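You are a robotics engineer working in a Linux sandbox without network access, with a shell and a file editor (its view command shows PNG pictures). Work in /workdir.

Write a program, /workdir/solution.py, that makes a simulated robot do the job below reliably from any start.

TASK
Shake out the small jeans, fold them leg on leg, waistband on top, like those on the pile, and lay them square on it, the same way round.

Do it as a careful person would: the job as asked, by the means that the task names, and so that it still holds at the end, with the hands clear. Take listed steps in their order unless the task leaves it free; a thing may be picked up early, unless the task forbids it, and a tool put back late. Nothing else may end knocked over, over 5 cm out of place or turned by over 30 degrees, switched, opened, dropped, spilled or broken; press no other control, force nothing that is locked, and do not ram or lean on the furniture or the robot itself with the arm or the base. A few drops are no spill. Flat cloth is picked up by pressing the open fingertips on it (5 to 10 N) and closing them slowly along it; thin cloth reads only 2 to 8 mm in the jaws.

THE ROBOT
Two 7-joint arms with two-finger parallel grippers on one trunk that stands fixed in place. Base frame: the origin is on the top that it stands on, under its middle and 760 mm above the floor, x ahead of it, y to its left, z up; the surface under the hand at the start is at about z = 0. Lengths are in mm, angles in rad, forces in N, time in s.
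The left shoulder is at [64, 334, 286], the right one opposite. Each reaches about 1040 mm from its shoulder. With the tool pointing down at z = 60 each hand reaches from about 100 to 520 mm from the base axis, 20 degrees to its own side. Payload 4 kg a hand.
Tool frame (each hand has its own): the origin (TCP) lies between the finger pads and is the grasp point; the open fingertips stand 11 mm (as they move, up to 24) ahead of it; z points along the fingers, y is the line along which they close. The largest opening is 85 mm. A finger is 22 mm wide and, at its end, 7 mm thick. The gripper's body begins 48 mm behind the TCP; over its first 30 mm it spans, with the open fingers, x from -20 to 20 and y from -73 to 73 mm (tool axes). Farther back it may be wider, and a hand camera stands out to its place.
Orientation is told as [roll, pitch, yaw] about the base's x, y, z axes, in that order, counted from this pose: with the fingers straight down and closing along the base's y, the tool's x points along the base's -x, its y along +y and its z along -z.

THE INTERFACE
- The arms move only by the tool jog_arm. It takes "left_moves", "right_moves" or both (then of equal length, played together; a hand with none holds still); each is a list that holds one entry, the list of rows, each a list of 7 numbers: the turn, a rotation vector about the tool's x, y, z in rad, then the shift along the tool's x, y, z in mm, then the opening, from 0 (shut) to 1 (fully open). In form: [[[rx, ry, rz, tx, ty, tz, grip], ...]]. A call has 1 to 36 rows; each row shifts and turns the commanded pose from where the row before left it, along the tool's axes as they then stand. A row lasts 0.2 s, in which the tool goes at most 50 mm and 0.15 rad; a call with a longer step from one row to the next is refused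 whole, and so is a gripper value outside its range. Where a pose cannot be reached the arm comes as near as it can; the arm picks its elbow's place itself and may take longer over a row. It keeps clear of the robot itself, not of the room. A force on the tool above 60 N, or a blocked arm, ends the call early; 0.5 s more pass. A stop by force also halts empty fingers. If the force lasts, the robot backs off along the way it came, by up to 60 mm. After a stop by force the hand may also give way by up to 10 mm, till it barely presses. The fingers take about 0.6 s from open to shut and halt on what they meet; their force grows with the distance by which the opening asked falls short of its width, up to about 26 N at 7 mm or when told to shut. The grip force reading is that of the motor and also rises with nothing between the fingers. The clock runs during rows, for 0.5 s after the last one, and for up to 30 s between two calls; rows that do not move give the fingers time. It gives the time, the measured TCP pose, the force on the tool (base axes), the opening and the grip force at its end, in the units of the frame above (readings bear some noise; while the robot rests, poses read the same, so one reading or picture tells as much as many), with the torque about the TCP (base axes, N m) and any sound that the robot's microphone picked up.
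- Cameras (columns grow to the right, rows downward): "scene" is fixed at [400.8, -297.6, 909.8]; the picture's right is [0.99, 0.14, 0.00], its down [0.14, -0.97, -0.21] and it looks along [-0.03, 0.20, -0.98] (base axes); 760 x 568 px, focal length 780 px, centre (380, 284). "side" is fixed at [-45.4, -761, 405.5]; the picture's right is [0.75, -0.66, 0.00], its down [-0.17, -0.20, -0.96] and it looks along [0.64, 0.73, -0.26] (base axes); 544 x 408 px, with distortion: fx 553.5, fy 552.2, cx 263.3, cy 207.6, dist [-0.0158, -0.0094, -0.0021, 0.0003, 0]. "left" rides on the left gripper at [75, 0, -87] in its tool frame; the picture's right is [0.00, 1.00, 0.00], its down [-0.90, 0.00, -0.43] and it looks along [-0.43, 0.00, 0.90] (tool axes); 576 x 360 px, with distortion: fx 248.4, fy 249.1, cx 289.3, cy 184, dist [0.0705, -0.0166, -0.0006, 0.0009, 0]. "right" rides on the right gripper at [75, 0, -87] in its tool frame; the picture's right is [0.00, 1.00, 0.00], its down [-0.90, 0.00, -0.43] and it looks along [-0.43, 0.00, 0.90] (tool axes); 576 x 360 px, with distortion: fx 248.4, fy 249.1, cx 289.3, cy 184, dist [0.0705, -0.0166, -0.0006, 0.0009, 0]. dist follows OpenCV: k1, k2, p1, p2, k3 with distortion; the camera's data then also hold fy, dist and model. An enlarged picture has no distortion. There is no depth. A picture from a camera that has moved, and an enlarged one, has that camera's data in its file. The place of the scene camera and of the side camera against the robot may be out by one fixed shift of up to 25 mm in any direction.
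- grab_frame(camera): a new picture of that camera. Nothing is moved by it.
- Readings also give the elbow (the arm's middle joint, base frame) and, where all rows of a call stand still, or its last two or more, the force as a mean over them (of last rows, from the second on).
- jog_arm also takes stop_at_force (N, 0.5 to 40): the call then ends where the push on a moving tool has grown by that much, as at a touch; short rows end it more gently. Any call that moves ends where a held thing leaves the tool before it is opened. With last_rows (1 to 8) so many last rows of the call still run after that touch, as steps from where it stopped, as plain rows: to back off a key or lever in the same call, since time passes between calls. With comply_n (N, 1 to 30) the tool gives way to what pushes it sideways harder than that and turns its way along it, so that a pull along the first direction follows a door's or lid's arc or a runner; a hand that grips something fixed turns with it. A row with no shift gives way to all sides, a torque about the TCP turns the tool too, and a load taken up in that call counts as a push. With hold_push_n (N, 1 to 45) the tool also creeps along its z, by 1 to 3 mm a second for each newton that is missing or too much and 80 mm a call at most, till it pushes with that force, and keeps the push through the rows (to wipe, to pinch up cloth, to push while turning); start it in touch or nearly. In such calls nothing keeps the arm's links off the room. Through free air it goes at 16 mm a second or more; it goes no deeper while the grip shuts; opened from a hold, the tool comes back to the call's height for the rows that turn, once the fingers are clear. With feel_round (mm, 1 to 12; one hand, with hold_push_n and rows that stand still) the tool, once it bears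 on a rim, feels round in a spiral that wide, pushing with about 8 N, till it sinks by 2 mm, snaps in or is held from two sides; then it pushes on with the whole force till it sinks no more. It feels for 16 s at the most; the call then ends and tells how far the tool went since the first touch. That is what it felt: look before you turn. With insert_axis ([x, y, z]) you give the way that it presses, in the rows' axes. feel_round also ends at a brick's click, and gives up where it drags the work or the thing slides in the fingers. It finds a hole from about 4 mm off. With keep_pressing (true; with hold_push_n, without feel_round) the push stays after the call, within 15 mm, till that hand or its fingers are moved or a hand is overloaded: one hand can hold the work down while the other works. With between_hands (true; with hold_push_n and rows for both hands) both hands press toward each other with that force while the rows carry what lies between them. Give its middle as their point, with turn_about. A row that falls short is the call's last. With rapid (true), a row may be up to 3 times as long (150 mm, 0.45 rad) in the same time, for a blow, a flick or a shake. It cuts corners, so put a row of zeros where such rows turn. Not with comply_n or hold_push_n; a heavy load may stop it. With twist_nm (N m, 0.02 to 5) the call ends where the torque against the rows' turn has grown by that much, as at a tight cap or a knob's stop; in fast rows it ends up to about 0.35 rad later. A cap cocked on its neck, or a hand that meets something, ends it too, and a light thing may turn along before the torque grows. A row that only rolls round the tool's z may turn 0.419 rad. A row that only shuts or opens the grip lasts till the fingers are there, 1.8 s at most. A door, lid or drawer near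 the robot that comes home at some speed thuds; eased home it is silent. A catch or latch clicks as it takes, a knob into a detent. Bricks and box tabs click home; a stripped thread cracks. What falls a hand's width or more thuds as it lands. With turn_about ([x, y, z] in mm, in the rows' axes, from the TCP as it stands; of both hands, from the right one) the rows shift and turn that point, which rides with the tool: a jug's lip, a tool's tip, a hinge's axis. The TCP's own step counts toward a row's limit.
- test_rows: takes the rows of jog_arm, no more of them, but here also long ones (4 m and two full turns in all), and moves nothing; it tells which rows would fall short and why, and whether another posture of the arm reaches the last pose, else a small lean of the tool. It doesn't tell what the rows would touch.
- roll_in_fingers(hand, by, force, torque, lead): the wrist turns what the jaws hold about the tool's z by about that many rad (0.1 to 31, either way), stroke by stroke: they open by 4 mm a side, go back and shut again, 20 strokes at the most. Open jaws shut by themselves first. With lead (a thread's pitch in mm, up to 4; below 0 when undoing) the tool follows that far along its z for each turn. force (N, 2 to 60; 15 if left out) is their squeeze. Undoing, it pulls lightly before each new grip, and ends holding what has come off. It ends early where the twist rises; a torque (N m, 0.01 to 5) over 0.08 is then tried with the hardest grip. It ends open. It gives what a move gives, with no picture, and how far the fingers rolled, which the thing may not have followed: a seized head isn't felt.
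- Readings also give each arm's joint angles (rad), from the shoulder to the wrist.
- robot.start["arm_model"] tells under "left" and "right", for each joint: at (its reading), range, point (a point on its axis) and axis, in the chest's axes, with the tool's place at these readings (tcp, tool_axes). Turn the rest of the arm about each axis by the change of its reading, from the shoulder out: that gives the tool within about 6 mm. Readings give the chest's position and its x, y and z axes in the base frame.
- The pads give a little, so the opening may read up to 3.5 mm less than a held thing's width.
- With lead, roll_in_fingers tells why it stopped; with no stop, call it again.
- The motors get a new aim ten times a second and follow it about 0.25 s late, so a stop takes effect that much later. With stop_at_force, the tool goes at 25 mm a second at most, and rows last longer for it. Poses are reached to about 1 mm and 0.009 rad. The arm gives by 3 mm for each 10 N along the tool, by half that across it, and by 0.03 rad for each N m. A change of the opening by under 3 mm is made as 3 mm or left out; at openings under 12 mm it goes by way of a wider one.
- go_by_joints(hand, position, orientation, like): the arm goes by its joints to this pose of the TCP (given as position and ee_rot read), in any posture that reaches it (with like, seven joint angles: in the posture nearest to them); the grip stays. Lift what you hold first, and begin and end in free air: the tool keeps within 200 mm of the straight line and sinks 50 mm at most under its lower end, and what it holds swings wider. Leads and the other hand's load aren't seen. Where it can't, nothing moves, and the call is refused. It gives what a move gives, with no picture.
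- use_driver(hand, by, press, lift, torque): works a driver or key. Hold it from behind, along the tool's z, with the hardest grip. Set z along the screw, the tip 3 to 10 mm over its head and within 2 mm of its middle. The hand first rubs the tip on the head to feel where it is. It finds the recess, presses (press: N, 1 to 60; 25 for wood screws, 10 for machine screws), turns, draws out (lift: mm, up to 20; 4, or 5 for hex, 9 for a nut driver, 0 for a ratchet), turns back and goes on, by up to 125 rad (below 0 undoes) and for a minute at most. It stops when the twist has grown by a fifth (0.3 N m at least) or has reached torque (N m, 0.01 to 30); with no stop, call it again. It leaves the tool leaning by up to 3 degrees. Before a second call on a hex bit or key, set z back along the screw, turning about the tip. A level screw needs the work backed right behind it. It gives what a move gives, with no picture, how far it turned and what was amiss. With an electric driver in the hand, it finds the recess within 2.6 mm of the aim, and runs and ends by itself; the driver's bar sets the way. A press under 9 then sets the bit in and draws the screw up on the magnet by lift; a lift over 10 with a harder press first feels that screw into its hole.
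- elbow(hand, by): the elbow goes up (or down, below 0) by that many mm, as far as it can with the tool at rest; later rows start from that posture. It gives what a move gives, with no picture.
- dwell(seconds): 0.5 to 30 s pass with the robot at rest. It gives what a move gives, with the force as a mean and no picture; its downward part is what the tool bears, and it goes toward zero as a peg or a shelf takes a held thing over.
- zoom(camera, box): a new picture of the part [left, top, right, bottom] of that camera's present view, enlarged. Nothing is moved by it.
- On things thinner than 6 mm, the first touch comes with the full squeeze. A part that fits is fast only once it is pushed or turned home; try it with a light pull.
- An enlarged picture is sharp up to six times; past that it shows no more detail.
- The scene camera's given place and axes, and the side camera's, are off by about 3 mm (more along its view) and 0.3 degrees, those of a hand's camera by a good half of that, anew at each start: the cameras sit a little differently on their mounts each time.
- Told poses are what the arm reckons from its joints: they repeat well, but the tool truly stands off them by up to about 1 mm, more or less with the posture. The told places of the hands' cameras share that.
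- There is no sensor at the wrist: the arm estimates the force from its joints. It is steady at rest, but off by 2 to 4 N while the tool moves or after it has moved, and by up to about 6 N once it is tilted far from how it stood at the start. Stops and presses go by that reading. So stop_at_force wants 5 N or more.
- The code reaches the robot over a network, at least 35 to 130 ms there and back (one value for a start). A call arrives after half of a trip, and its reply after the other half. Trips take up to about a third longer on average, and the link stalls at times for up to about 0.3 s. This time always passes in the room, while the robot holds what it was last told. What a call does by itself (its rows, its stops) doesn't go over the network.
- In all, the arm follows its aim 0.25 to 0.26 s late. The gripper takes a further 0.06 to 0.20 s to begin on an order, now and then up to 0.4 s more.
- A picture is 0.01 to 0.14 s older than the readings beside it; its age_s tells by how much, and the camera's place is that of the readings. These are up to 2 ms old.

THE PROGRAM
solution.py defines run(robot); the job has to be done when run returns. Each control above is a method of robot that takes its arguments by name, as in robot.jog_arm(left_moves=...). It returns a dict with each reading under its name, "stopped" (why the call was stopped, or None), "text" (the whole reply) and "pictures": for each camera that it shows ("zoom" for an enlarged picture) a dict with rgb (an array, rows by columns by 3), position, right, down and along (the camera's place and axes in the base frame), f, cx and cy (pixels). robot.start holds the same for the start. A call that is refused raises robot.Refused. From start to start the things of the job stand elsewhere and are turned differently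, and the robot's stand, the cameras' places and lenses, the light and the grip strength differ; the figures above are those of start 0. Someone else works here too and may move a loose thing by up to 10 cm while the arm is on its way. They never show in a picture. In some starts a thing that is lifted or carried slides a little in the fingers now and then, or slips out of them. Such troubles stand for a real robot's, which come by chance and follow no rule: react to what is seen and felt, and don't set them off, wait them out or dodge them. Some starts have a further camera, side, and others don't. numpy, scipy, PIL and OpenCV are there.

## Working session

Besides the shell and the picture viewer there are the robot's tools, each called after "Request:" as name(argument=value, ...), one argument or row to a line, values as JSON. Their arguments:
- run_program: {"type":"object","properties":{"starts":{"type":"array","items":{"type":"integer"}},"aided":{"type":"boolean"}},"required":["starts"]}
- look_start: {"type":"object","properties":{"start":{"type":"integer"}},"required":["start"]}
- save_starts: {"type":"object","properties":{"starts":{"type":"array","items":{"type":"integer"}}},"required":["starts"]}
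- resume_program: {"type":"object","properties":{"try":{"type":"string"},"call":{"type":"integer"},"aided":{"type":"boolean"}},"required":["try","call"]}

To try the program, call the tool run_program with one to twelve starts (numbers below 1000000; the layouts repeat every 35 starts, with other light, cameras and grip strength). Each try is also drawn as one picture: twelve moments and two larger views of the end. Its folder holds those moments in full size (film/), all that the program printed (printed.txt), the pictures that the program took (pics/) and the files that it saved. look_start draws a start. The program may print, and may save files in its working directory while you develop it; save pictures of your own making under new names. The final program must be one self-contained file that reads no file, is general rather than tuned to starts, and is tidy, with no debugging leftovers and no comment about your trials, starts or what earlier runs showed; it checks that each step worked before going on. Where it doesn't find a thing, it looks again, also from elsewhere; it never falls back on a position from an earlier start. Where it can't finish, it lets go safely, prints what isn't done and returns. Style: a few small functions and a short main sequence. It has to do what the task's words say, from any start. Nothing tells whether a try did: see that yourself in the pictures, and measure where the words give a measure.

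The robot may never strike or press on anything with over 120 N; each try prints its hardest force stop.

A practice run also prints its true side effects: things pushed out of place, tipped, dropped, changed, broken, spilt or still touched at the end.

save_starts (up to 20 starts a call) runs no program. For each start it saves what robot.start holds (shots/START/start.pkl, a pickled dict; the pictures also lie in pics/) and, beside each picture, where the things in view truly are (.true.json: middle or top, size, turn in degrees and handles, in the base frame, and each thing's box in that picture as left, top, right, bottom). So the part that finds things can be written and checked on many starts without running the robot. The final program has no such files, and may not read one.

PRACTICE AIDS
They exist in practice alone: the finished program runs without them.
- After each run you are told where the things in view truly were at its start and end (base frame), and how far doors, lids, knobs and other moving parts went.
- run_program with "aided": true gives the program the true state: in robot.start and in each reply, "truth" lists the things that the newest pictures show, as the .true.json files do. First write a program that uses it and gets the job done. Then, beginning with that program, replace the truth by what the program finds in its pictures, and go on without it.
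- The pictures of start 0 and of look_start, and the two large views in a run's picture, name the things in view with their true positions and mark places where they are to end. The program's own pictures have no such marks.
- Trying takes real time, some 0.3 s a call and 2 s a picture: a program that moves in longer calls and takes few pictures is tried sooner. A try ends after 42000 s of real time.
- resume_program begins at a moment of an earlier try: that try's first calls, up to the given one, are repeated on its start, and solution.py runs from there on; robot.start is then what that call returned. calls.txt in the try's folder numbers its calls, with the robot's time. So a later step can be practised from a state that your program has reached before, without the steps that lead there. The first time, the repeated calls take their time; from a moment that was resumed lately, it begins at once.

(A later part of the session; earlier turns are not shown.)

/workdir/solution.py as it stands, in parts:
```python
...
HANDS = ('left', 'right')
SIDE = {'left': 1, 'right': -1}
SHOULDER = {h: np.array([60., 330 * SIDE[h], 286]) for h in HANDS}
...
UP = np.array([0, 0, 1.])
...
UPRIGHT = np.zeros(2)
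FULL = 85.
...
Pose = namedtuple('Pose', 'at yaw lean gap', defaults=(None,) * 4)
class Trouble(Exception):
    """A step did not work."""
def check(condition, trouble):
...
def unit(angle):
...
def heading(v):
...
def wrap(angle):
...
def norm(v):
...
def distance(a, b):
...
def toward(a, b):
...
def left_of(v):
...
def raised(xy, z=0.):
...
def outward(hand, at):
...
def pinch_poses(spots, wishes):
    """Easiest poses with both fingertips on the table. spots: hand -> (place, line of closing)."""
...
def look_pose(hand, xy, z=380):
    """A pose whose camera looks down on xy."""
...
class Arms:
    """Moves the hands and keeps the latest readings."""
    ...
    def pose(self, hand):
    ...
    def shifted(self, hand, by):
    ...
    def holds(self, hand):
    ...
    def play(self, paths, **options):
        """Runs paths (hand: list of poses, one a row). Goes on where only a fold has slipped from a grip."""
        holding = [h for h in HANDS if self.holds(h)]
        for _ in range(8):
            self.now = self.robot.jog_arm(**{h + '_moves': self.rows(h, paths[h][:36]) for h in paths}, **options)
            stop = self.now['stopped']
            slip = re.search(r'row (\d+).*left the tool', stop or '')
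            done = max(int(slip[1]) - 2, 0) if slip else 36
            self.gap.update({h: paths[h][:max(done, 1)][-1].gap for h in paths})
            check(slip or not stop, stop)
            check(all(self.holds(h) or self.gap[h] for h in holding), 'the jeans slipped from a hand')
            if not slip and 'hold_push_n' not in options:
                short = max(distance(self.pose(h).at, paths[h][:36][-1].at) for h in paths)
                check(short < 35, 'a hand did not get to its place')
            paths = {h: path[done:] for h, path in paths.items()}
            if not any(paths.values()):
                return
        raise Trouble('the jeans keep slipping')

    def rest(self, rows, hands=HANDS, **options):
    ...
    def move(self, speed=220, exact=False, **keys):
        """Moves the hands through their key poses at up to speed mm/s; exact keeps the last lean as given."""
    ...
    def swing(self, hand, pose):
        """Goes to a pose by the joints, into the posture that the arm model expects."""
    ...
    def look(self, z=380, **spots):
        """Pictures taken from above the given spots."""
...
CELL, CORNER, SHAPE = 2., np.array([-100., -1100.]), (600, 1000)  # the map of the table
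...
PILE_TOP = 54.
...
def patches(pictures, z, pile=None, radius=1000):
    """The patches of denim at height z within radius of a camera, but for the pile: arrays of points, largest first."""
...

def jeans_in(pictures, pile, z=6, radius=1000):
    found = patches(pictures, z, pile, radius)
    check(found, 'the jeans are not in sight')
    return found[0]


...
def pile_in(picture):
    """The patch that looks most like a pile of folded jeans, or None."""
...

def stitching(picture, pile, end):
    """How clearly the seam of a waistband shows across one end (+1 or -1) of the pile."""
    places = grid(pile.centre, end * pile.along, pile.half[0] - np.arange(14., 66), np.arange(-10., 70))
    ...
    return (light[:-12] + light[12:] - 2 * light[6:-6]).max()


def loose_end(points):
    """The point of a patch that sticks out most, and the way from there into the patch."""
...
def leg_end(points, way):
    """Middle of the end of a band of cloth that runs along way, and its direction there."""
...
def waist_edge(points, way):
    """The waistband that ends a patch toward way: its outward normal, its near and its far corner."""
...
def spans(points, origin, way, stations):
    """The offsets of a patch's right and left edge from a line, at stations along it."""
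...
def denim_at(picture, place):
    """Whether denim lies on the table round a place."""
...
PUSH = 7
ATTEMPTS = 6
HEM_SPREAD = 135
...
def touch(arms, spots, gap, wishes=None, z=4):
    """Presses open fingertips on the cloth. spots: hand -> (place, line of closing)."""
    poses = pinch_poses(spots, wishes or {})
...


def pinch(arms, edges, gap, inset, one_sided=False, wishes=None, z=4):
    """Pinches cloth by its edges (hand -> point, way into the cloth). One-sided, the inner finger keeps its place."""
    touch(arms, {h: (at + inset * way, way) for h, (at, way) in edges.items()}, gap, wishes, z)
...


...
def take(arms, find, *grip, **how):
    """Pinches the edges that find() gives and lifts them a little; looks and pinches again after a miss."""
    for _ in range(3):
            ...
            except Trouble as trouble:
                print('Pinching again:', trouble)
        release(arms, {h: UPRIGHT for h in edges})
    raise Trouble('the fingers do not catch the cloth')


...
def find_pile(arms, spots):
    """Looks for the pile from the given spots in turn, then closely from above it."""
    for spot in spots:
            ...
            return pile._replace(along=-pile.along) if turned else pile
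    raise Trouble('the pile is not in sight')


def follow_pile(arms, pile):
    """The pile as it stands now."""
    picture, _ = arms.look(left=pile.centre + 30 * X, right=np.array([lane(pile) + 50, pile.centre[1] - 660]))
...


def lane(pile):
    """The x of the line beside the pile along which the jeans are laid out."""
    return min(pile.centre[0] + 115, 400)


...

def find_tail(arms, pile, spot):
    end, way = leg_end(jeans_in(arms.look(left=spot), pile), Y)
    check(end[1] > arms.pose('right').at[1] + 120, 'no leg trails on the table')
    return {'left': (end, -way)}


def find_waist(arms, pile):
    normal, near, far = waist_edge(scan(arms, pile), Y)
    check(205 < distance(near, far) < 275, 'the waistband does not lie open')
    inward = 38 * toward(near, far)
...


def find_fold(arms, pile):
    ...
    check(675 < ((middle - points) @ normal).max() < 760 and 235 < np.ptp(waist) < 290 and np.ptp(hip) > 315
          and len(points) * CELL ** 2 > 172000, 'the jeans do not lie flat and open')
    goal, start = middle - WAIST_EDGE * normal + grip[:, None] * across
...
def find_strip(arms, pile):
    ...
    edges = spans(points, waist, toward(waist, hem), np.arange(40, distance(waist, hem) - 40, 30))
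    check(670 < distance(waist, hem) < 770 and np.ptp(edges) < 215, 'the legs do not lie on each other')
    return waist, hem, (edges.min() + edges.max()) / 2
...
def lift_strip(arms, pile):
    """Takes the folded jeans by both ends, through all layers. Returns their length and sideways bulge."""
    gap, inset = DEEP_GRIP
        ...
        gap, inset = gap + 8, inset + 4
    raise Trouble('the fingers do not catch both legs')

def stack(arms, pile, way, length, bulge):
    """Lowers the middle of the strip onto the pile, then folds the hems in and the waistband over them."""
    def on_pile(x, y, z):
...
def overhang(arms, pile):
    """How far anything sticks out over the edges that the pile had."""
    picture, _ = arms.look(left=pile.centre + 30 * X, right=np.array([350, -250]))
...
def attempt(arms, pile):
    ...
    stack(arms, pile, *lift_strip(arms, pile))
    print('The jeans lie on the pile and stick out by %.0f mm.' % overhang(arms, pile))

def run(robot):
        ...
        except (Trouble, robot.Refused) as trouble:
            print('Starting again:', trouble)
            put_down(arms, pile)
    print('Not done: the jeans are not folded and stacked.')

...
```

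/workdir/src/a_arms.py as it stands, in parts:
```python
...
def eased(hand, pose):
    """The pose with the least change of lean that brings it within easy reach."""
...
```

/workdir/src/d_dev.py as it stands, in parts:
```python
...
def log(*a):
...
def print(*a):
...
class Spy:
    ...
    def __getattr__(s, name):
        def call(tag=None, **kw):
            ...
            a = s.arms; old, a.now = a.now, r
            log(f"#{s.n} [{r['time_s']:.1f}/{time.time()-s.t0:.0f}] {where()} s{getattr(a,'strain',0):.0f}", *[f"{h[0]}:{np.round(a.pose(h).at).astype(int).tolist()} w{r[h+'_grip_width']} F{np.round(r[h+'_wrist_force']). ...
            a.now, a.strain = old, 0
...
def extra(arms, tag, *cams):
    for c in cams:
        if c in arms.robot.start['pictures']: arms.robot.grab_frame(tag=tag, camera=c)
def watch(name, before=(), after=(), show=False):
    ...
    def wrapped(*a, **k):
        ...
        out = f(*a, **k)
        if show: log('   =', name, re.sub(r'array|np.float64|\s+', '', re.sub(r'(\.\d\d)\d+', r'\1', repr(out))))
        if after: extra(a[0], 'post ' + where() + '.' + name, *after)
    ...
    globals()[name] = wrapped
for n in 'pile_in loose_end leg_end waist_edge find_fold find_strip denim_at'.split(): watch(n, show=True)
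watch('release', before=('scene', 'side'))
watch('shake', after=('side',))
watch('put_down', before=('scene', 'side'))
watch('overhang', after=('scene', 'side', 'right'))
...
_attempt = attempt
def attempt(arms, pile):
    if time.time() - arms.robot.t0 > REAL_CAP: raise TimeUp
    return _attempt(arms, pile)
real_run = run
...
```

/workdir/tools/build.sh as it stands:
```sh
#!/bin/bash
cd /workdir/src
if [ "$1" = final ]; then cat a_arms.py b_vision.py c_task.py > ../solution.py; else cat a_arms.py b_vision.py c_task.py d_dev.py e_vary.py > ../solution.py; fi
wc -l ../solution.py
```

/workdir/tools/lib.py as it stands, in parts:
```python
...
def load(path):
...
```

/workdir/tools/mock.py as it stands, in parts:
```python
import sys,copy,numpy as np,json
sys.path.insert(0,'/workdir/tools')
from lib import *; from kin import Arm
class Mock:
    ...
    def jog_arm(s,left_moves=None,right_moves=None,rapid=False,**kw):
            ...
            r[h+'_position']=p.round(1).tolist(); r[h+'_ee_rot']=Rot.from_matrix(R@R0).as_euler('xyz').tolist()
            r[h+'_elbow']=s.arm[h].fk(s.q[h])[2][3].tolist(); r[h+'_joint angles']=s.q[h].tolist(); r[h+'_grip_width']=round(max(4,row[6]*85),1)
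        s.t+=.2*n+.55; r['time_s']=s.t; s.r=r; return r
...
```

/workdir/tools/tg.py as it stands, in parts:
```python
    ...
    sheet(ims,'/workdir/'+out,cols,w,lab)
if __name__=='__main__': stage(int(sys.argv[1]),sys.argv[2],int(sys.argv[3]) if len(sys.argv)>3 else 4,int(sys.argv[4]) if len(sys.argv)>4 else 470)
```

```bash
cd /workdir; cat > src/c_task.py <<'E'
# ---------------------------------------------------------------- handling cloth

PUSH = 7
LEFT_REACH = -460  # the least y at which the left hand can lay cloth down
LAY_LENGTH = 735
ATTEMPTS = 5
HEM_SPREAD = 105
HEM_GRIP = (50, 35, False)
WAIST_EDGE = 60
FOLD_HEIGHT = 18
DEEP_GRIP = (64, 42)
LAST = (45, 40, 60)

# The jeans folded leg on leg: the middles of both ends, the angle of the line between these against
# the centre fold, and how far the middle of the whole width lies left of the waist's middle.
Strip = namedtuple('Strip', 'waist hem slant bulge')


def touch(arms, spots, gap, wishes=None, z=4):
    """Presses open fingertips on the cloth. spots: hand -> (place, line of closing)."""
    poses = pinch_poses(spots, wishes or {})
    arms.move(480, True, **{h: [p._replace(at=raised(p.at, z + 100), gap=gap)] for h, p in poses.items()})
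    arms.move(240, True, **{h: [Pose(raised(p.at, z + 2 + 11 * np.sin(norm(p.lean))))] for h, p in poses.items()})
    arms.rest(4, spots, hold_push_n=PUSH)


def pinch(arms, edges, gap, inset, one_sided=False, wishes=None, z=4):
    """Pinches cloth by its edges (hand -> point, way into the cloth). One-sided, the inner finger keeps its place."""
    touch(arms, {h: (at + inset * way, way) for h, (at, way) in edges.items()}, gap, wishes, z)
    gaps = np.r_[np.linspace(gap, 0, int(np.ceil(gap / 7)) + 1)[1:], 0, 0]
    shifts = one_sided * (gap - np.maximum(gaps, 6)) / 2
    arms.play({h: [arms.pose(h)._replace(at=arms.pose(h).at + shift * raised(way), gap=g) for g, shift in zip(gaps, shifts)]
               for h, (_, way) in edges.items()}, hold_push_n=PUSH)


def lift_clear(arms, hands):
    arms.move(300, **{h: [arms.shifted(h, 50 * UP), arms.shifted(h, 110 * UP)._replace(gap=FULL)] for h in hands})


def release(arms, hands):
    arms.play({h: [arms.pose(h)._replace(gap=50)] for h in hands})
    lift_clear(arms, hands)


def stroke_out(arms, ways, gap, length):
    """Lets go of edges that curl up into the jaws: the finger behind stays put, then strokes them out along the ways."""
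    arms.play({h: [arms.pose(h)._replace(gap=14)] for h in ways})
    keys = {}
    for hand, way in ways.items():
        line = arms.turn(hand).apply((0, 1, 0))
        aside = (gap - 14) / 2 * np.sign(line[:2] @ way) * line
        keys[hand] = [arms.shifted(hand, aside)._replace(gap=gap), arms.shifted(hand, aside + raised(length * way))]
    arms.move(70, True, **keys)
    lift_clear(arms, ways)


def take(arms, find, *grip, **how):
    """Pinches the edges that find() gives and lifts them a little; looks and pinches again after a miss."""
    for _ in range(3):
        edges = find()
        pinch(arms, edges, *grip, **how)
        if all(map(arms.holds, edges)):
            try:
                return arms.move(240, **{h: [arms.shifted(h, 40 * UP)] for h in edges})
            except Trouble as trouble:
                print('Pinching again:', trouble)
        release(arms, edges)
    raise Trouble('the fingers do not catch the cloth')


def park(arms):
    for hand in HANDS:
        with suppress(arms.robot.Refused):
            arms.swing(hand, look_pose(hand, np.array([450, 330 * SIDE[hand]])))


def put_down(arms, pile):
    """Lays whatever hangs from the hands on the free part of the table, lets go and takes the hands away."""
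    hanging = [h for h in HANDS if arms.holds(h) and arms.pose(h).at[2] > 100]
    y = max(pile.centre[1] - 620, -420)
    keys = {h: [look_pose(h, np.array([450, y + 450 * SIDE[h]]))] for h in HANDS if not arms.holds(h)}
    for hand in hanging:
        x = 420 + 120 * SIDE[hand] * (len(hanging) - 1)
        keys[hand] = [Pose((x, y + 150, np.clip(arms.pose(hand).at[2], 300, 750)), 0., UPRIGHT), Pose((x, y, 50))]
    with suppress(Trouble, arms.robot.Refused):
        if hanging:
            arms.move(240, **keys)
    with suppress(Trouble, arms.robot.Refused):
        arms.play({h: [arms.pose(h)._replace(gap=FULL)] * 2 for h in HANDS})
        low = {h: [arms.shifted(h, 130 * UP)] for h in HANDS if arms.pose(h).at[2] < 200}
        if low:
            arms.move(240, **low)
    park(arms)


# ---------------------------------------------------------------- looking

def above(pile):
    """The spot from which the left hand sees the pile best."""
    return np.maximum(pile.centre + 50 * X, (340, -np.inf))


def find_pile(arms, spots):
    """Looks for the pile from the given spots in turn, then closely from above it."""
    for spot in spots:
        picture, = arms.look(left=np.array(spot))
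        pile = pile_in(picture)
        if pile:
            picture, = arms.look(360, left=above(pile))
            pile = pile_in(picture)
        if pile:
            turned = stitching(picture, pile, 1) > 2 * max(stitching(picture, pile, -1), .04)
            return pile._replace(along=-pile.along) if turned else pile
    raise Trouble('the pile is not in sight')


def follow_pile(arms, pile):
    """The pile as it stands now."""
    seen = pile_in(arms.look(360, left=above(pile))[0]) or pile
    return seen._replace(along=seen.along * np.sign(seen.along @ pile.along))


def lane(pile):
    """The x of the line beside the pile along which the jeans are laid out."""
    return min(pile.centre[0] + 125, 400)


def scan(arms, pile, z=6, x=None):
    """The jeans as both hands see them along the lane, or along another x."""
    x, y = (x or lane(pile)) + 35, pile.centre[1]
    return jeans_in(arms.look(left=np.array([x, y - 250]), right=np.array([x, y - 740])), pile, z)


def find_loose_end(arms, pile):
    tip, way = loose_end(scan(arms, pile, 15, max(scan(arms, pile)[:, 0].mean(), 350)))
    arms.look(left=np.array([450, max(tip[1], 0) + 330]))
    return {'right': (tip + 25 * way, left_of(unit(outward('right', tip))))}


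def find_tail(arms, pile, spot):
    end, way = leg_end(jeans_in(arms.look(left=spot), pile), Y)
    check(end[1] > arms.pose('right').at[1] + 120, 'no leg trails on the table')
    return {'left': (end, -way)}


def find_waist(arms, pile):
    normal, near, far = waist_edge(scan(arms, pile), Y)
    check(205 < distance(near, far) < 285, 'the waistband does not lie open')
    inward = 38 * toward(near, far)
    return {'right': (near + inward, -normal), 'left': (far - inward, -normal)}


def find_hems(arms, pile):
    points = scan(arms, pile)
    depth = points[:, 1].max() - points[:, 1]
    band = points[(depth > 150) & (depth < 230), 0]
    check(len(band) and np.ptp(band) > 170, 'the legs do not lie side by side')
    side = np.sign(points[:, 0] - (band.min() + band.max()) / 2)
    ends = {h: leg_end(points[(side == SIDE[h]) & (depth < 300)], Y) for h in HANDS}
    check(abs(ends['left'][0] - ends['right'][0])[1] < 120, 'the legs do not lie side by side')
    return {h: (end, -way) for h, (end, way) in ends.items()}


def lies_flat(points):
    """Whether a patch has the length and, all along, the width of jeans that lie open, waist toward the pile."""
    normal, near, far = waist_edge(points, Y)
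    depth = ((near + far) / 2 - points) @ normal
    least = {30: 240, 110: 290, 200: 320, 380: 245, 460: 230, 540: 215, 620: 190}
    widths = np.array([(np.abs(depth - station) < 10).sum() * CELL ** 2 / 20 for station in least])
    log('   flat', depth.max(), widths, np.degrees(heading(normal)))
    return 665 < depth.max() < 760 and widths[0] < 295 and all(widths > list(least.values()))


def find_fold(arms, pile):
    """For each hand, a point on the outer seam of the far leg and its match on the near leg."""
    points = scan(arms, pile)
    check(lies_flat(points), 'the jeans do not lie flat')
    normal, near, far = waist_edge(points, Y)
    middle, across = (near + far) / 2, left_of(-normal)
    goal, start = middle - WAIST_EDGE * normal + spans(points, middle, -normal, [WAIST_EDGE]).T * across
    near_hem, far_hem = (points[np.argmax(points @ (side * across - normal))] for side in (-1, 1))
    hem = far_hem + 25 * toward(far_hem, start)
    return {'left': (start, goal), 'right': (hem, goal + (distance(start, hem) - 3) * toward(goal, near_hem))}


def find_strip(arms, pile):
    points = scan(arms, pile, 10)
    waist, hem = (leg_end(points, way)[0] for way in (Y, -Y))
    check(665 < distance(waist, hem) < 770, 'the legs do not lie on each other')
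    stations = np.arange(40, distance(waist, hem) - 40, 20)
    edges = spans(points, waist, toward(waist, hem), stations)
    slant = np.polyfit(stations[:9], edges[:9, 1], 1)[0]
    edges -= slant * stations[:, None]
    log('   strip', np.ptp(edges), edges[::3].T)
    check(np.ptp(edges) < 215, 'the legs do not lie on each other')
    return Strip(waist, hem, slant, (edges.min() + edges.max()) / 2)


# ---------------------------------------------------------------- the steps

def shake_and_lay(arms, pile, half, start=None):
    """Lifts the jeans with the hands side by side, shakes them and lays them along the lane, away from the pile."""
    def along_lane(hand, y, z, lean):
        yaw = np.pi * np.round(arms.pose(hand).yaw / np.pi)
        return Pose(np.array([lane(pile) + half * SIDE[hand], y, z]), yaw, lean * Y * (hand == 'right'))

    check(all(map(arms.holds, HANDS)), 'the jeans slipped from a hand')
    beside = pile.centre[1] - 60
    start = start or beside
    end = max(start - LAY_LENGTH, LEFT_REACH)
    arms.move(350, **{h: [arms.shifted(h, 100 * UP * (arms.pose(h).at[2] < 200)), along_lane(h, beside, 745, 1.1),
                          along_lane(h, start, 745, 1.1)] for h in HANDS})
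    arms.play({h: [arms.pose(h)._replace(at=arms.pose(h).at - (0, y, 0)) for y in (90, 90, 0, 0) * 3 + (0,) * 7]
               for h in HANDS}, rapid=True)
    path = [(start - 60, 670, .9), (start - 175, 605, .65), (end + 60, 62 + LAY_LENGTH - start + end, .4), (end, 15, .2)]
    arms.move(220, **{h: [along_lane(h, *place) for place in path] for h in HANDS})


def open_waist(arms, pile):
    """Trails the jeans from one end, takes the leg that hung lowest as well, and lays them out by these two."""
    take(arms, lambda: find_loose_end(arms, pile), 60, 0, z=8)
    y = min(-420, pile.centre[1] - 560)
    spot = np.array([480, y + 300])
    for height in (1065, 765):
        top = np.array([410, y + 480, height])
        way = outward('right', top)
        arms.move(400, right=[arms.shifted('right', 160 * UP * (height > 1000)), Pose(top, way, 1.9 * unit(way))],
                  left=[Pose(), look_pose('left', np.array([450, 400]))])
        arms.rest(3, ['right'])
        arms.move(200, right=[Pose(top - (0, 130, 50)), Pose(top - (0, 480, 210), 0., 1.42 * unit(-.7))],
                  left=[Pose(), look_pose('left', spot)])
        with suppress(Trouble):
            take(arms, lambda: find_tail(arms, pile, spot), 50, 35)
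        if arms.holds('left') or not arms.holds('right'):
            break
    shake_and_lay(arms, pile, 130)
    release(arms, HANDS)


def lay_by_hems(arms, pile):
    """Lays the jeans out with the waistband beside the pile. One hand draws them on where two cannot reach."""
    take(arms, lambda: find_hems(arms, pile), *HEM_GRIP)
    start = max(pile.centre[1] - 60, LEFT_REACH + LAY_LENGTH)
    short = start - pile.centre[1] + 60
    shake_and_lay(arms, pile, 75 if short > 30 else HEM_SPREAD, start)
    stroke_out(arms, {h: -Y for h in HANDS}, 40, 45 - 20 * HEM_GRIP[2])
    if short > 30:
        arms.look(left=np.array([lane(pile) + 35, pile.centre[1] - 150]))
        touch(arms, {'right': (np.array([lane(pile), LEFT_REACH + 10]), X)}, FULL)
        now = arms.pose('right')
        steps = np.linspace(0, short, int(short / 20) + 2)[1:]
        arms.play({'right': [now._replace(at=now.at - (0, y, 0)) for y in steps]}, hold_push_n=10)
        lift_clear(arms, ['right'])


def shake_out(arms, pile):
    """Shakes the jeans by the waistband, which untwists the legs, then by the hems, until they lie flat."""
    for _ in range(3):
        take(arms, lambda: find_waist(arms, pile), 50, 35)
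        shake_and_lay(arms, pile, distance(*(arms.pose(h).at for h in HANDS)) / 2 - 2)
        release(arms, HANDS)
        lay_by_hems(arms, pile)
        if lies_flat(scan(arms, pile)):
            return
        print('Shaking again: the jeans do not lie flat')
        cap(arms)
    raise Trouble('the jeans do not come to lie flat')


def fold_legs(arms, pile):
    """Turns the far leg over onto the near one."""
    ends = {}

    def edges():
        ends.update(find_fold(arms, pile))
        return {h: (start, toward(start, goal)) for h, (start, goal) in ends.items()}

    take(arms, edges, 44, 5, True)
    keys = {}
    for hand, (start, goal) in ends.items():
        way, start = toward(start, goal), arms.pose(hand).at[:2]
        reach = distance(start, goal) / 2
        last = eased(hand, arms.pose(hand)._replace(at=raised(goal - 22 * way, FOLD_HEIGHT), lean=-.6 * way))
        keys[hand] = [Pose(raised(start + .7 * reach * way, .8 * reach - 10)),
                      Pose(raised(goal - (22 + .7 * reach) * way, .8 * reach + 5), None, last.lean), last]
    arms.move(160, **keys)
    stroke_out(arms, {h: toward(*ends[h]) for h in HANDS}, 40, 28)


def lift_strip(arms, pile):
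    """Takes the folded jeans by both ends, through all layers."""
    gap, inset = DEEP_GRIP
    lean = -np.clip((distance(pile.centre, SHOULDER['right'][:2]) - 580) / 330, 0, .7) * X
    for _ in range(3):
        strip = find_strip(arms, pile)
        way = toward(strip.waist, strip.hem)
        pinch(arms, {'left': (strip.waist, way), 'right': (strip.hem, -way)}, gap, inset, True, {'right': lean}, 8)
        pinched = {h: arms.pose(h) for h in HANDS}
        if all(map(arms.holds, HANDS)):
            arms.move(240, **{h: [arms.shifted(h, raised(SIDE[h] * 150 * way, 200))] for h in HANDS})
            left_behind = [denim_at(arms.picture(h), end + SIDE[h] * 50 * way) for h, end in zip(HANDS, strip)]
            if not any(left_behind) and arms.now['left_grip_width'] > 5:
                return strip, inset + gap / 2, pinched
            arms.move(200, **{h: [pose._replace(at=pose.at + 15 * UP)] for h, pose in pinched.items()})
        print('Pinching again: the fingers have not caught all layers')
        stroke_out(arms, {h: -SIDE[h] * way for h in HANDS}, 45, 45)
        gap, inset = gap + 8, inset + 4
    raise Trouble('the fingers do not catch both legs')


def stack(arms, pile, strip, held, pinched):
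    """Lowers the middle of the strip onto the pile, then folds the hems in and the waistband over them."""
    def on_pile(x, y, z):
        return raised(pile.centre + x * pile.along + y * left_of(pile.along), PILE_TOP + z)

    def hanging(hand, reach, drop=0):
        """Where a hand holds its half of the strip over the pile, reach away from the strip's middle."""
        return on_pile(12 + SIDE[hand] * reach, side(368 - SIDE[hand] * reach) - sway[hand], height[hand] - drop)

    def side(station):
        return strip.bulge + strip.slant * station

    length, way = distance(strip.waist, strip.hem), toward(strip.hem, strip.waist)
    slack = {'left': 368 - held, 'right': length - 378 - held}
    reach = {h: 48 * np.arcsinh(slack[h] / 48) for h in HANDS}
    height = {h: np.hypot(slack[h], 48) - 48 for h in HANDS}
    turn = wrap(heading(pile.along) - heading(way) - strip.slant)
    lean = {h: norm(pinched[h].lean) * unit(heading(pinched[h].lean) + turn) for h in HANDS}
    middle, sway = sum(arms.pose(h).at[:2] for h in HANDS) / 2, dict.fromkeys(HANDS, 0)
    arms.move(240, **{h: [Pose(raised(middle + SIDE[h] * reach[h] * way, height[h] + 115)),
                          Pose(raised((middle + pile.centre) / 2 + SIDE[h] * reach[h] * unit(heading(way) + turn / 2),
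                                      height[h] + 115), pinched[h].yaw + turn / 2),
                          Pose(hanging(h, reach[h], -37), pinched[h].yaw + turn, lean[h])] for h in HANDS})
    sway = {h: 40 * (arms.pose(h).lean - lean[h]) @ left_of(pile.along) for h in HANDS}
    log('   sway', sway, lean)
    arms.play({h: [arms.pose(h)._replace(at=hanging(h, reach[h], -37))] * 5 for h in HANDS})
    extra(arms, 'U', 'side', 'left', 'right')
    arms.move(120, left=[Pose(hanging('left', reach['left'])), Pose(hanging('left', 185, 75))],
              right=[Pose(hanging('right', reach['right'])), Pose(hanging('right', reach['right'], 65))])
    arms.move(140, right=[Pose(on_pile(length - 652 - held, side(length - held), 26))])
    stroke_out(arms, {'right': pile.along}, 40, 50)
    arms.move(400, right=[look_pose('right', pile.centre + 60 * X - 290 * Y)])
    extra(arms, 'hems', 'right')
    gap, z, stroke = LAST
    arms.move(140, left=[Pose(on_pile(100, side(held), height['left'] - 50)), Pose(on_pile(held - 122, side(held), z))])
    extra(arms, 'held', 'right')
    stroke_out(arms, {'left': -pile.along}, gap, stroke)


def overhang(arms, pile):
    """How far anything sticks out over the edges that the pile had."""
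    picture, = arms.look(360, left=above(pile))
    found = patches([picture], PILE_TOP + 5)
    check(found, 'the pile is not in sight')
    points = min(found, key=lambda patch: distance(patch.mean(0), pile.centre)) - pile.centre
    return (np.abs(points @ np.array([pile.along, left_of(pile.along)]).T) - pile.half).max()


def attempt(arms, pile):
    open_waist(arms, pile)
    shake_out(arms, pile)
    fold_legs(arms, pile)
    pile = follow_pile(arms, pile)
    stack(arms, pile, *lift_strip(arms, pile))
    print('The jeans lie on the pile and stick out by %.0f mm.' % overhang(arms, pile))


def run(robot):
    arms = Arms(robot)
    park(arms)
    pile = find_pile(arms, [(450, 330), (500, 80), (450, 550)])
    for _ in range(ATTEMPTS):
        try:
            return attempt(arms, pile)
        except (Trouble, robot.Refused) as trouble:
            print('Starting again:', trouble)
            put_down(arms, pile)
    print('Not done: the jeans are not folded and stacked.')
E
python3 - <<'E'
p='/workdir/src/d_dev.py'; s=open(p).read()
s=s.replace("'pile_in loose_end leg_end waist_edge find_fold find_strip denim_at'","'pile_in loose_end find_tail find_waist find_hems find_fold find_strip denim_at'")
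s=s.replace("""watch('release', before=('scene', 'side'))
watch('shake', after=('side',))
""","""watch('stroke_out', before=('scene', 'side'))
""")
s=s.replace("""def attempt(arms, pile):
    if time.time() - arms.robot.t0 > REAL_CAP: raise TimeUp
""","""def cap(arms):
    if time.time() - arms.robot.t0 > REAL_CAP: raise TimeUp
def attempt(arms, pile):
    cap(arms)
""")
s=s.replace("L{np.round(np.degrees(a.pose(h).lean)).astype(int).tolist()} q","L{np.round(np.degrees(a.pose(h).lean)).astype(int).tolist()} Y{np.degrees(a.pose(h).yaw):.0f} E{np.round(r[h+'_elbow']).astype(int).tolist()} q")
open(p,'w').write(s)
E
cat > src/e_vary.py <<'E'
BATCH, REAL_CAP = 'b11', 3300
def vary(v):
    d = dict(HEM_SPREAD=(105, 120)[v % 2], HEM_GRIP=[(50, 35, False), (44, 8, True)][v // 2 % 2], WAIST_EDGE=(35, 70)[v // 6],
             FOLD_HEIGHT=(17, 23)[v // 4 % 2], LAST=[(45, 38, 60), (45, 48, 60), (60, 43, 45)][v % 3])
    globals().update(d); return d
E
cat > tools/dry.py <<'E'
import sys,glob,json,time,copy,re; sys.path.insert(0,'/workdir/tools')
from lib import *; from mock import Mock
n=int(sys.argv[1]); verbose=len(sys.argv)>2
G={'__name__':'sol'}; exec(open('/workdir/solution.py').read(),G)
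def pile(s):
    th=[t for f in glob.glob(f'/workdir/shots/{s}/pics/000_*.true.json') for t in json.load(open(f))['things']]
    return np.array([t for t in th if 'folded' in t['name'] and t['centre'][2]>25][0]['centre'][:2])
C=pile(n); PILE=G['Pile'](C,G['unit'](np.radians(-47. if n==6 else 0.)),np.array([132,100.]))
def shape(poly):
    ch=np.zeros(G['SHAPE'],np.uint8); G['paint'](ch,np.array(poly,float),1); return G['PLACES'][ch>0]
def seen(*a,**k):
    w=G['where'](); x=G['lane'](PILE); h=105 if C[1]>300 else 75
    half=[(0,0),(133,0),(165,110),(178,220),(h+58,710),(h-58,710),(0,235)]
    full=half+[(-u,s) for u,s in half[::-1]]
    if 'loose' in w: return shape([C+(190,-470)+np.array(p) for p in[(-120,-100),(0,-230),(60,-220),(110,0),(60,130),(-100,110)]])
    if 'hems' in w and 'find_hems' in w: return shape([(x+u,C[1]-150-710+s) for u,s in[(0,0),(133,0),(178,220),(163,710),(47,710),(0,235),(-47,710),(-163,710),(-178,220),(-133,0)]])
    if 'strip' in w: return shape([(x-u,C[1]-145-s) for u,s in half])
    return shape([(x+u,C[1]-145-s) for u,s in full])
class M(Mock):
    def grab_frame(s,camera): return {'pictures':{camera:None}}
m=M(n); m.r['stopped']=None; back={}
def LOG(s):
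    st=re.search(r' s(\d+) l:',s)
    if verbose and ' pic ' not in s or s.startswith('>>>') or (st and int(st[1])>12) or 'sway' in s: print(re.sub(r' (F|q|E)\[[^]]*\]|np.float64|array','',re.sub(r'(\.\d\d)\d+',r'\1',s))[:230])
G['LOG']=LOG; G['variant']=lambda name:n; G['_print']=lambda *a:None; G['ATTEMPTS']=1
G['denim_at']=lambda *a:False; G['jeans_in']=seen; G['pile_in']=lambda p:PILE; G['stitching']=lambda *a:0
G['patches']=lambda *a:[shape([C+p for p in[(-130,-100),(130,-100),(130,100),(-130,100)]])]
def tail(arms,pile,spot):
    arms.look(left=spot); return {'left':(spot+[-50,-30],np.array([0,-1.]))}
G['find_tail']=tail
print('====',n,C); t0=time.time(); G['run'](m); print(m.bad[:8],round(m.t),round(time.time()-t0))
E
sed -i 's/round(max(4,row\[6\]\*85),1)/round(max(7,row[6]*85),1)/' tools/mock.py
tools/build.sh; python3 tools/dry.py 3 v
```

```text
939 ../solution.py
==== 3 [275. 414.]
variant 3 {'HEM_SPREAD': 120,'HEM_GRIP': (44,8,True),'WAIST_EDGE': 35,'FOLD_HEIGHT': 17,'LAST': (45,38,60)}
#1 [3.0/0] park.swing s0 l:[394,330,450] w85.1 L[10,0] Y0 r:[425,-174,306] w85.1 L[0,0] Y180 
#2 [6.0/0] park.swing s0 l:[394,330,450] w85.1 L[10,0] Y0 r:[394,-330,450] w85.1 L[10,0] Y0 
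#4 [9.0/0] find_pile.swing s0 l:[284,414,360] w85.1 L[10,0] Y0 r:[394,-330,450] w85.1 L[10,0] Y0 
#6 [12.0/0] open_waist.find_loose_end.scan.swing s0 l:[379,164,450] w85.1 L[10,0] Y-0 r:[394,-330,450] w85.1 L[10,0] Y0 
#7 [15.0/0] open_waist.find_loose_end.scan.swing s0 l:[379,164,450] w85.1 L[10,0] Y-0 r:[379,-326,450] w85.1 L[10,0] Y-0 
#10 [18.0/0] open_waist.find_loose_end.scan.swing s0 l:[439,164,450] w85.1 L[10,0] Y0 r:[379,-326,450] w85.1 L[10,0] Y-0 
#11 [21.0/0] open_waist.find_loose_end.scan.swing s0 l:[439,164,450] w85.1 L[10,0] Y0 r:[439,-326,450] w85.1 L[10,0] Y-0 
   = loose_end (([524.,-276.]),([-0.62,0.78]))
#14 [24.0/0] open_waist.find_loose_end.swing s0 l:[394,330,450] w85.1 L[10,0] Y0 r:[439,-326,450] w85.1 L[10,0] Y-0 
#16 [25.4/0] open_waist.pinch.touch.move s0 l:[394,330,450] w85.1 L[10,0] Y0 r:[508,-256,116] w60.0 L[0,0] Y7 
#17 [26.5/0] open_waist.pinch.touch.move s0 l:[394,330,450] w85.1 L[10,0] Y0 r:[508,-256,10] w60.0 L[0,0] Y7 
#18 [27.9/0] open_waist.pinch.touch.rest s0 l:[394,330,450] w85.1 L[10,0] Y0 r:[508,-256,10] w60.0 L[0,0] Y7 
#19 [30.6/0] open_waist.pinch s0 l:[394,330,450] w85.1 L[10,0] Y0 r:[508,-256,15] w7 L[0,0] Y7 
#20 [31.4/0] open_waist.move s0 l:[394,330,450] w85.1 L[10,0] Y0 r:[508,-256,50] w7 L[0,0] Y7 
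#21 [34.9/0] open_waist.move s1 l:[394,400,450] w85.0 L[10,0] Y-0 r:[410,60,1065] w7 L[73,82] Y48 
#22 [36.0/0] open_waist.rest s0 l:[394,400,450] w85.0 L[10,0] Y-0 r:[410,60,1065] w7 L[73,82] Y48 
#23 [41.2/0] open_waist.move s7 l:[424,-120,450] w85.0 L[15,-5] Y0 r:[410,-420,855] w7 L[61,-43] Y0 
#25 [42.5/0] open_waist.pinch.touch.move s1 l:[430,-185,114] w50.0 L[0,0] Y0 r:[410,-420,855] w7 L[61,-43] Y0 
#26 [43.7/1] open_waist.pinch.touch.move s1 l:[430,-185,6] w50.0 L[0,0] Y0 r:[410,-420,855] w7 L[61,-43] Y0 
#27 [45.0/1] open_waist.pinch.touch.rest s0 l:[430,-185,6] w50.0 L[0,0] Y0 r:[410,-420,855] w7 L[61,-43] Y0 
#28 [47.6/1] open_waist.pinch s0 l:[430,-185,9] w7 L[0,0] Y0 r:[410,-420,855] w7 L[61,-43] Y0 
#29 [48.3/1] open_waist.move s1 l:[430,-185,46] w7 L[0,0] Y0 r:[410,-420,855] w7 L[61,-43] Y0 
#30 [51.9/1] open_waist.shake_and_lay.move s7 l:[530,354,745] w7 L[51,-7] Y0 r:[270,354,745] w7 L[17,68] Y0 
#31 [56.2/1] open_waist.shake_and_lay s0 l:[530,354,745] w7 L[51,-7] Y0 r:[270,354,745] w7 L[17,68] Y0 
#32 [61.8/1] open_waist.shake_and_lay.move s1 l:[530,-381,15] w7 L[16,-22] Y0 r:[270,-381,15] w7 L[-3,21] Y0 
#33 [62.5/1] open_waist.release s0 l:[531,-382,12] w50.0 L[16,-22] Y0 r:[270,-380,12] w50.0 L[-3,21] Y0 
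#34 [63.7/1] open_waist.release.lift_clear.move s0 l:[533,-385,116] w85.0 L[17,-24] Y0 r:[269,-377,116] w85.0 L[-3,21] Y0 
#35 [66.7/1] shake_out.find_waist.scan.swing s0 l:[379,164,450] w85.0 L[10,0] Y-0 r:[270,-381,125] w85.0 L[-3,21] Y0 
#36 [69.7/1] shake_out.find_waist.scan.swing s0 l:[379,164,450] w85.0 L[10,0] Y-0 r:[379,-326,450] w85.0 L[10,0] Y-0 
   = find_waist {'right':(([306.,268.]),([-6.12e-17,-1.00e+00])),'left':(([494.,268.]),([-6.12e-17,-1.00e+00]))}
#39 [71.6/1] shake_out.pinch.touch.move s0 l:[494,233,114] w50.0 L[0,0] Y0 r:[306,233,114] w50.0 L[0,0] Y-0 
#40 [72.8/1] shake_out.pinch.touch.move s0 l:[494,233,6] w50.0 L[0,0] Y0 r:[306,233,6] w50.0 L[0,0] Y-0 
#41 [74.1/1] shake_out.pinch.touch.rest s0 l:[494,233,6] w50.0 L[0,0] Y0 r:[306,233,6] w50.0 L[0,0] Y-0 
#42 [76.7/1] shake_out.pinch s0 l:[494,233,9] w7 L[0,0] Y0 r:[306,233,9] w7 L[0,0] Y-0 
#43 [77.4/1] shake_out.move s0 l:[494,233,46] w7 L[0,0] Y0 r:[306,233,46] w7 L[0,0] Y-0 
#44 [80.2/2] shake_out.shake_and_lay.move s1 l:[492,354,745] w7 L[49,0] Y0 r:[308,354,745] w7 L[8,73] Y-0 
#45 [84.5/2] shake_out.shake_and_lay s0 l:[492,354,745] w7 L[49,0] Y-0 r:[308,354,745] w7 L[8,73] Y-0 
#46 [90.1/2] shake_out.shake_and_lay.move s0 l:[492,-381,15] w7 L[13,-20] Y0 r:[308,-381,15] w7 L[0,21] Y0 
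#47 [90.8/2] shake_out.release s0 l:[493,-382,12] w50.0 L[13,-20] Y0 r:[308,-380,12] w50.0 L[0,21] Y0 
#48 [92.0/2] shake_out.release.lift_clear.move s0 l:[494,-385,116] w85.0 L[14,-22] Y0 r:[308,-377,116] w85.0 L[0,21] Y0 
#49 [95.0/2] shake_out.lay_by_hems.find_hems.scan.swing s0 l:[379,164,450] w85.0 L[10,0] Y-0 r:[308,-381,125] w85.0 L[0,21] Y0 
#50 [98.0/2] shake_out.lay_by_hems.find_hems.scan.swing s0 l:[379,164,450] w85.0 L[10,0] Y-0 r:[379,-326,450] w85.0 L[10,0] Y-0 
   = find_hems {'left':(([506.34,264.53]),([-0.03,-0.99])),'right':(([293.65,264.53]),([0.03,-0.99]))}
#53 [100.1/2] shake_out.lay_by_hems.pinch.touch.move s0 l:[506,256,115] w44.0 L[0,0] Y-2 r:[294,256,115] w44.0 L[0,0] Y2 
#54 [101.3/2] shake_out.lay_by_hems.pinch.touch.move s0 l:[506,256,6] w44.0 L[0,0] Y-2 r:[294,256,6] w44.0 L[0,0] Y2 
#55 [102.6/2] shake_out.lay_by_hems.pinch.touch.rest s0 l:[506,256,6] w44.0 L[0,0] Y-2 r:[294,256,6] w44.0 L[0,0] Y2 
#56 [105.0/2] shake_out.lay_by_hems.pinch s0 l:[505,238,8] w7 L[0,0] Y-2 r:[295,238,8] w7 L[0,0] Y2 
#57 [105.7/2] shake_out.lay_by_hems.move s0 l:[505,238,46] w7 L[0,0] Y-2 r:[295,238,46] w7 L[0,0] Y2 
#58 [108.5/3] shake_out.lay_by_hems.shake_and_lay.move s1 l:[520,354,745] w7 L[50,2] Y-0 r:[280,354,745] w7 L[6,72] Y0 
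#59 [112.8/3] shake_out.lay_by_hems.shake_and_lay s0 l:[520,354,745] w7 L[50,2] Y-0 r:[280,354,745] w7 L[6,72] Y0 
#60 [118.4/3] shake_out.lay_by_hems.shake_and_lay.move s1 l:[520,-381,15] w7 L[15,-22] Y0 r:[280,-381,15] w7 L[-2,22] Y0 
#63 [119.1/3] shake_out.lay_by_hems.stroke_out s0 l:[520,-381,15] w14.0 L[15,-22] Y0 r:[280,-381,15] w14.0 L[-2,22] Y0 
#64 [120.3/3] shake_out.lay_by_hems.stroke_out.move s32 l:[520,-419,18] w40.0 L[15,-22] Y0 r:[280,-417,9] w40.0 L[-2,22] Y0 
#65 [121.4/3] shake_out.lay_by_hems.stroke_out.lift_clear.move s1 l:[523,-423,120] w85.0 L[19,-29] Y0 r:[280,-414,109] w85.0 L[-2,22] Y0 
#66 [124.4/3] shake_out.scan.swing s0 l:[379,164,450] w85.0 L[10,0] Y-0 r:[280,-418,120] w85.0 L[-2,22] Y0 
#67 [127.4/3] shake_out.scan.swing s0 l:[379,164,450] w85.0 L[10,0] Y-0 r:[379,-326,450] w85.0 L[10,0] Y-0 
   flat 708.0 [275.0,306.6,317.8,290.4,270.8,250.8,232.0] 90.0
>>> Shaking again: the jeans do not lie flat
   = find_waist {'right':(([306.,268.]),([-6.12e-17,-1.00e+00])),'left':(([494.,268.]),([-6.12e-17,-1.00e+00]))}
#72 [129.4/3] shake_out.pinch.touch.move s0 l:[494,233,114] w50.0 L[0,0] Y0 r:[306,233,114] w50.0 L[0,0] Y-0 
#73 [130.5/3] shake_out.pinch.touch.move s0 l:[494,233,6] w50.0 L[0,0] Y0 r:[306,233,6] w50.0 L[0,0] Y-0 
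#74 [131.9/3] shake_out.pinch.touch.rest s0 l:[494,233,6] w50.0 L[0,0] Y0 r:[306,233,6] w50.0 L[0,0] Y-0 
#75 [134.4/3] shake_out.pinch s0 l:[494,233,9] w7 L[0,0] Y0 r:[306,233,9] w7 L[0,0] Y-0 
#76 [135.2/3] shake_out.move s0 l:[494,233,46] w7 L[0,0] Y0 r:[306,233,46] w7 L[0,0] Y-0 
#77 [137.9/4] shake_out.shake_and_lay.move s1 l:[492,354,745] w7 L[49,0] Y0 r:[308,354,745] w7 L[8,73] Y-0 
#78 [142.3/4] shake_out.shake_and_lay s0 l:[492,354,745] w7 L[49,0] Y-0 r:[308,354,745] w7 L[8,73] Y-0 
#79 [147.8/4] shake_out.shake_and_lay.move s0 l:[492,-381,15] w7 L[13,-20] Y0 r:[308,-381,15] w7 L[0,21] Y0 
#80 [148.6/4] shake_out.release s0 l:[493,-382,12] w50.0 L[13,-20] Y0 r:[308,-380,12] w50.0 L[0,21] Y0 
#81 [149.8/4] shake_out.release.lift_clear.move s0 l:[494,-385,116] w85.0 L[14,-22] Y0 r:[308,-377,116] w85.0 L[0,21] Y0 
#82 [152.8/4] shake_out.lay_by_hems.find_hems.scan.swing s0 l:[379,164,450] w85.0 L[10,0] Y-0 r:[308,-381,125] w85.0 L[0,21] Y0 
#83 [155.8/4] shake_out.lay_by_hems.find_hems.scan.swing s0 l:[379,164,450] w85.0 L[10,0] Y-0 r:[379,-326,450] w85.0 L[10,0] Y-0 
   = find_hems {'left':(([506.34,264.53]),([-0.03,-0.99])),'right':(([293.65,264.53]),([0.03,-0.99]))}
#86 [157.9/4] shake_out.lay_by_hems.pinch.touch.move s0 l:[506,256,115] w44.0 L[0,0] Y-2 r:[294,256,115] w44.0 L[0,0] Y2 
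#87 [159.1/4] shake_out.lay_by_hems.pinch.touch.move s0 l:[506,256,6] w44.0 L[0,0] Y-2 r:[294,256,6] w44.0 L[0,0] Y2 
#88 [160.4/4] shake_out.lay_by_hems.pinch.touch.rest s0 l:[506,256,6] w44.0 L[0,0] Y-2 r:[294,256,6] w44.0 L[0,0] Y2 
#89 [162.8/4] shake_out.lay_by_hems.pinch s0 l:[505,238,8] w7 L[0,0] Y-2 r:[295,238,8] w7 L[0,0] Y2 
#90 [163.5/4] shake_out.lay_by_hems.move s0 l:[505,238,46] w7 L[0,0] Y-2 r:[295,238,46] w7 L[0,0] Y2 
#91 [166.2/5] shake_out.lay_by_hems.shake_and_lay.move s1 l:[520,354,745] w7 L[50,2] Y-0 r:[280,354,745] w7 L[6,72] Y0 
#92 [170.6/5] shake_out.lay_by_hems.shake_and_lay s0 l:[520,354,745] w7 L[50,2] Y-0 r:[280,354,745] w7 L[6,72] Y0 
#93 [176.2/5] shake_out.lay_by_hems.shake_and_lay.move s1 l:[520,-381,15] w7 L[15,-22] Y0 r:[280,-381,15] w7 L[-2,22] Y0 
#96 [176.9/5] shake_out.lay_by_hems.stroke_out s0 l:[520,-381,15] w14.0 L[15,-22] Y0 r:[280,-381,15] w14.0 L[-2,22] Y0 
#97 [178.1/5] shake_out.lay_by_hems.stroke_out.move s32 l:[520,-419,18] w40.0 L[15,-22] Y0 r:[280,-417,9] w40.0 L[-2,22] Y0 
#98 [179.2/5] shake_out.lay_by_hems.stroke_out.lift_clear.move s1 l:[523,-423,120] w85.0 L[19,-29] Y0 r:[280,-414,109] w85.0 L[-2,22] Y0 
#99 [182.2/5] shake_out.scan.swing s0 l:[379,164,450] w85.0 L[10,0] Y-0 r:[280,-418,120] w85.0 L[-2,22] Y0 
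#100 [185.2/5] shake_out.scan.swing s0 l:[379,164,450] w85.0 L[10,0] Y-0 r:[379,-326,450] w85.0 L[10,0] Y-0 
   flat 708.0 [275.0,306.6,317.8,290.4,270.8,250.8,232.0] 90.0
>>> Shaking again: the jeans do not lie flat
   = find_waist {'right':(([306.,268.]),([-6.12e-17,-1.00e+00])),'left':(([494.,268.]),([-6.12e-17,-1.00e+00]))}
#105 [187.2/5] shake_out.pinch.touch.move s0 l:[494,233,114] w50.0 L[0,0] Y0 r:[306,233,114] w50.0 L[0,0] Y-0 
#106 [188.3/5] shake_out.pinch.touch.move s0 l:[494,233,6] w50.0 L[0,0] Y0 r:[306,233,6] w50.0 L[0,0] Y-0 
#107 [189.7/6] shake_out.pinch.touch.rest s0 l:[494,233,6] w50.0 L[0,0] Y0 r:[306,233,6] w50.0 L[0,0] Y-0 
#108 [192.2/6] shake_out.pinch s0 l:[494,233,9] w7 L[0,0] Y0 r:[306,233,9] w7 L[0,0] Y-0 
#109 [193.0/6] shake_out.move s0 l:[494,233,46] w7 L[0,0] Y0 r:[306,233,46] w7 L[0,0] Y-0 
#110 [195.7/6] shake_out.shake_and_lay.move s1 l:[492,354,745] w7 L[49,0] Y0 r:[308,354,745] w7 L[8,73] Y-0 
#111 [200.1/6] shake_out.shake_and_lay s0 l:[492,354,745] w7 L[49,0] Y-0 r:[308,354,745] w7 L[8,73] Y-0 
#112 [205.6/6] shake_out.shake_and_lay.move s0 l:[492,-381,15] w7 L[13,-20] Y0 r:[308,-381,15] w7 L[0,21] Y0 
#113 [206.4/6] shake_out.release s0 l:[493,-382,12] w50.0 L[13,-20] Y0 r:[308,-380,12] w50.0 L[0,21] Y0 
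#114 [207.5/6] shake_out.release.lift_clear.move s0 l:[494,-385,116] w85.0 L[14,-22] Y0 r:[308,-377,116] w85.0 L[0,21] Y0 
#115 [210.5/6] shake_out.lay_by_hems.find_hems.scan.swing s0 l:[379,164,450] w85.0 L[10,0] Y-0 r:[308,-381,125] w85.0 L[0,21] Y0 
#116 [213.5/6] shake_out.lay_by_hems.find_hems.scan.swing s0 l:[379,164,450] w85.0 L[10,0] Y-0 r:[379,-326,450] w85.0 L[10,0] Y-0 
   = find_hems {'left':(([506.34,264.53]),([-0.03,-0.99])),'right':(([293.65,264.53]),([0.03,-0.99]))}
#119 [215.7/6] shake_out.lay_by_hems.pinch.touch.move s0 l:[506,256,115] w44.0 L[0,0] Y-2 r:[294,256,115] w44.0 L[0,0] Y2 
#120 [216.8/7] shake_out.lay_by_hems.pinch.touch.move s0 l:[506,256,6] w44.0 L[0,0] Y-2 r:[294,256,6] w44.0 L[0,0] Y2 
#121 [218.2/7] shake_out.lay_by_hems.pinch.touch.rest s0 l:[506,256,6] w44.0 L[0,0] Y-2 r:[294,256,6] w44.0 L[0,0] Y2 
#122 [220.5/7] shake_out.lay_by_hems.pinch s0 l:[505,238,8] w7 L[0,0] Y-2 r:[295,238,8] w7 L[0,0] Y2 
#123 [221.3/7] shake_out.lay_by_hems.move s0 l:[505,238,46] w7 L[0,0] Y-2 r:[295,238,46] w7 L[0,0] Y2 
#124 [224.0/7] shake_out.lay_by_hems.shake_and_lay.move s1 l:[520,354,745] w7 L[50,2] Y-0 r:[280,354,745] w7 L[6,72] Y0 
#125 [228.4/7] shake_out.lay_by_hems.shake_and_lay s0 l:[520,354,745] w7 L[50,2] Y-0 r:[280,354,745] w7 L[6,72] Y0 
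#126 [233.9/7] shake_out.lay_by_hems.shake_and_lay.move s1 l:[520,-381,15] w7 L[15,-22] Y0 r:[280,-381,15] w7 L[-2,22] Y0 
#129 [234.7/7] shake_out.lay_by_hems.stroke_out s0 l:[520,-381,15] w14.0 L[15,-22] Y0 r:[280,-381,15] w14.0 L[-2,22] Y0 
#130 [235.8/7] shake_out.lay_by_hems.stroke_out.move s32 l:[520,-419,18] w40.0 L[15,-22] Y0 r:[280,-417,9] w40.0 L[-2,22] Y0 
#131 [237.0/7] shake_out.lay_by_hems.stroke_out.lift_clear.move s1 l:[523,-423,120] w85.0 L[19,-29] Y0 r:[280,-414,109] w85.0 L[-2,22] Y0 
#132 [240.0/7] shake_out.scan.swing s0 l:[379,164,450] w85.0 L[10,0] Y-0 r:[280,-418,120] w85.0 L[-2,22] Y0 
#133 [243.0/7] shake_out.scan.swing s0 l:[379,164,450] w85.0 L[10,0] Y-0 r:[379,-326,450] w85.0 L[10,0] Y-0 
   flat 708.0 [275.0,306.6,317.8,290.4,270.8,250.8,232.0] 90.0
>>> Shaking again: the jeans do not lie flat
>>> Starting again: the jeans do not come to lie flat
#138 [243.9/7] put_down s0 l:[379,164,450] w85.0 L[10,0] Y-0 r:[379,-326,450] w85.0 L[10,0] Y0 
#139 [246.9/7] put_down.park.swing s0 l:[394,330,450] w85.0 L[10,0] Y0 r:[379,-326,450] w85.0 L[10,0] Y0 
#140 [249.9/7] put_down.park.swing s0 l:[394,330,450] w85.0 L[10,0] Y0 r:[394,-330,450] w85.0 L[10,0] Y0 
>>> Not done: the jeans are not folded and stacked.
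[(56.2, 'right', 2, 4, [-1.8, -0.8, -0.5, 0.7, -2.7, 2.0, -1.1])] 250 7
```

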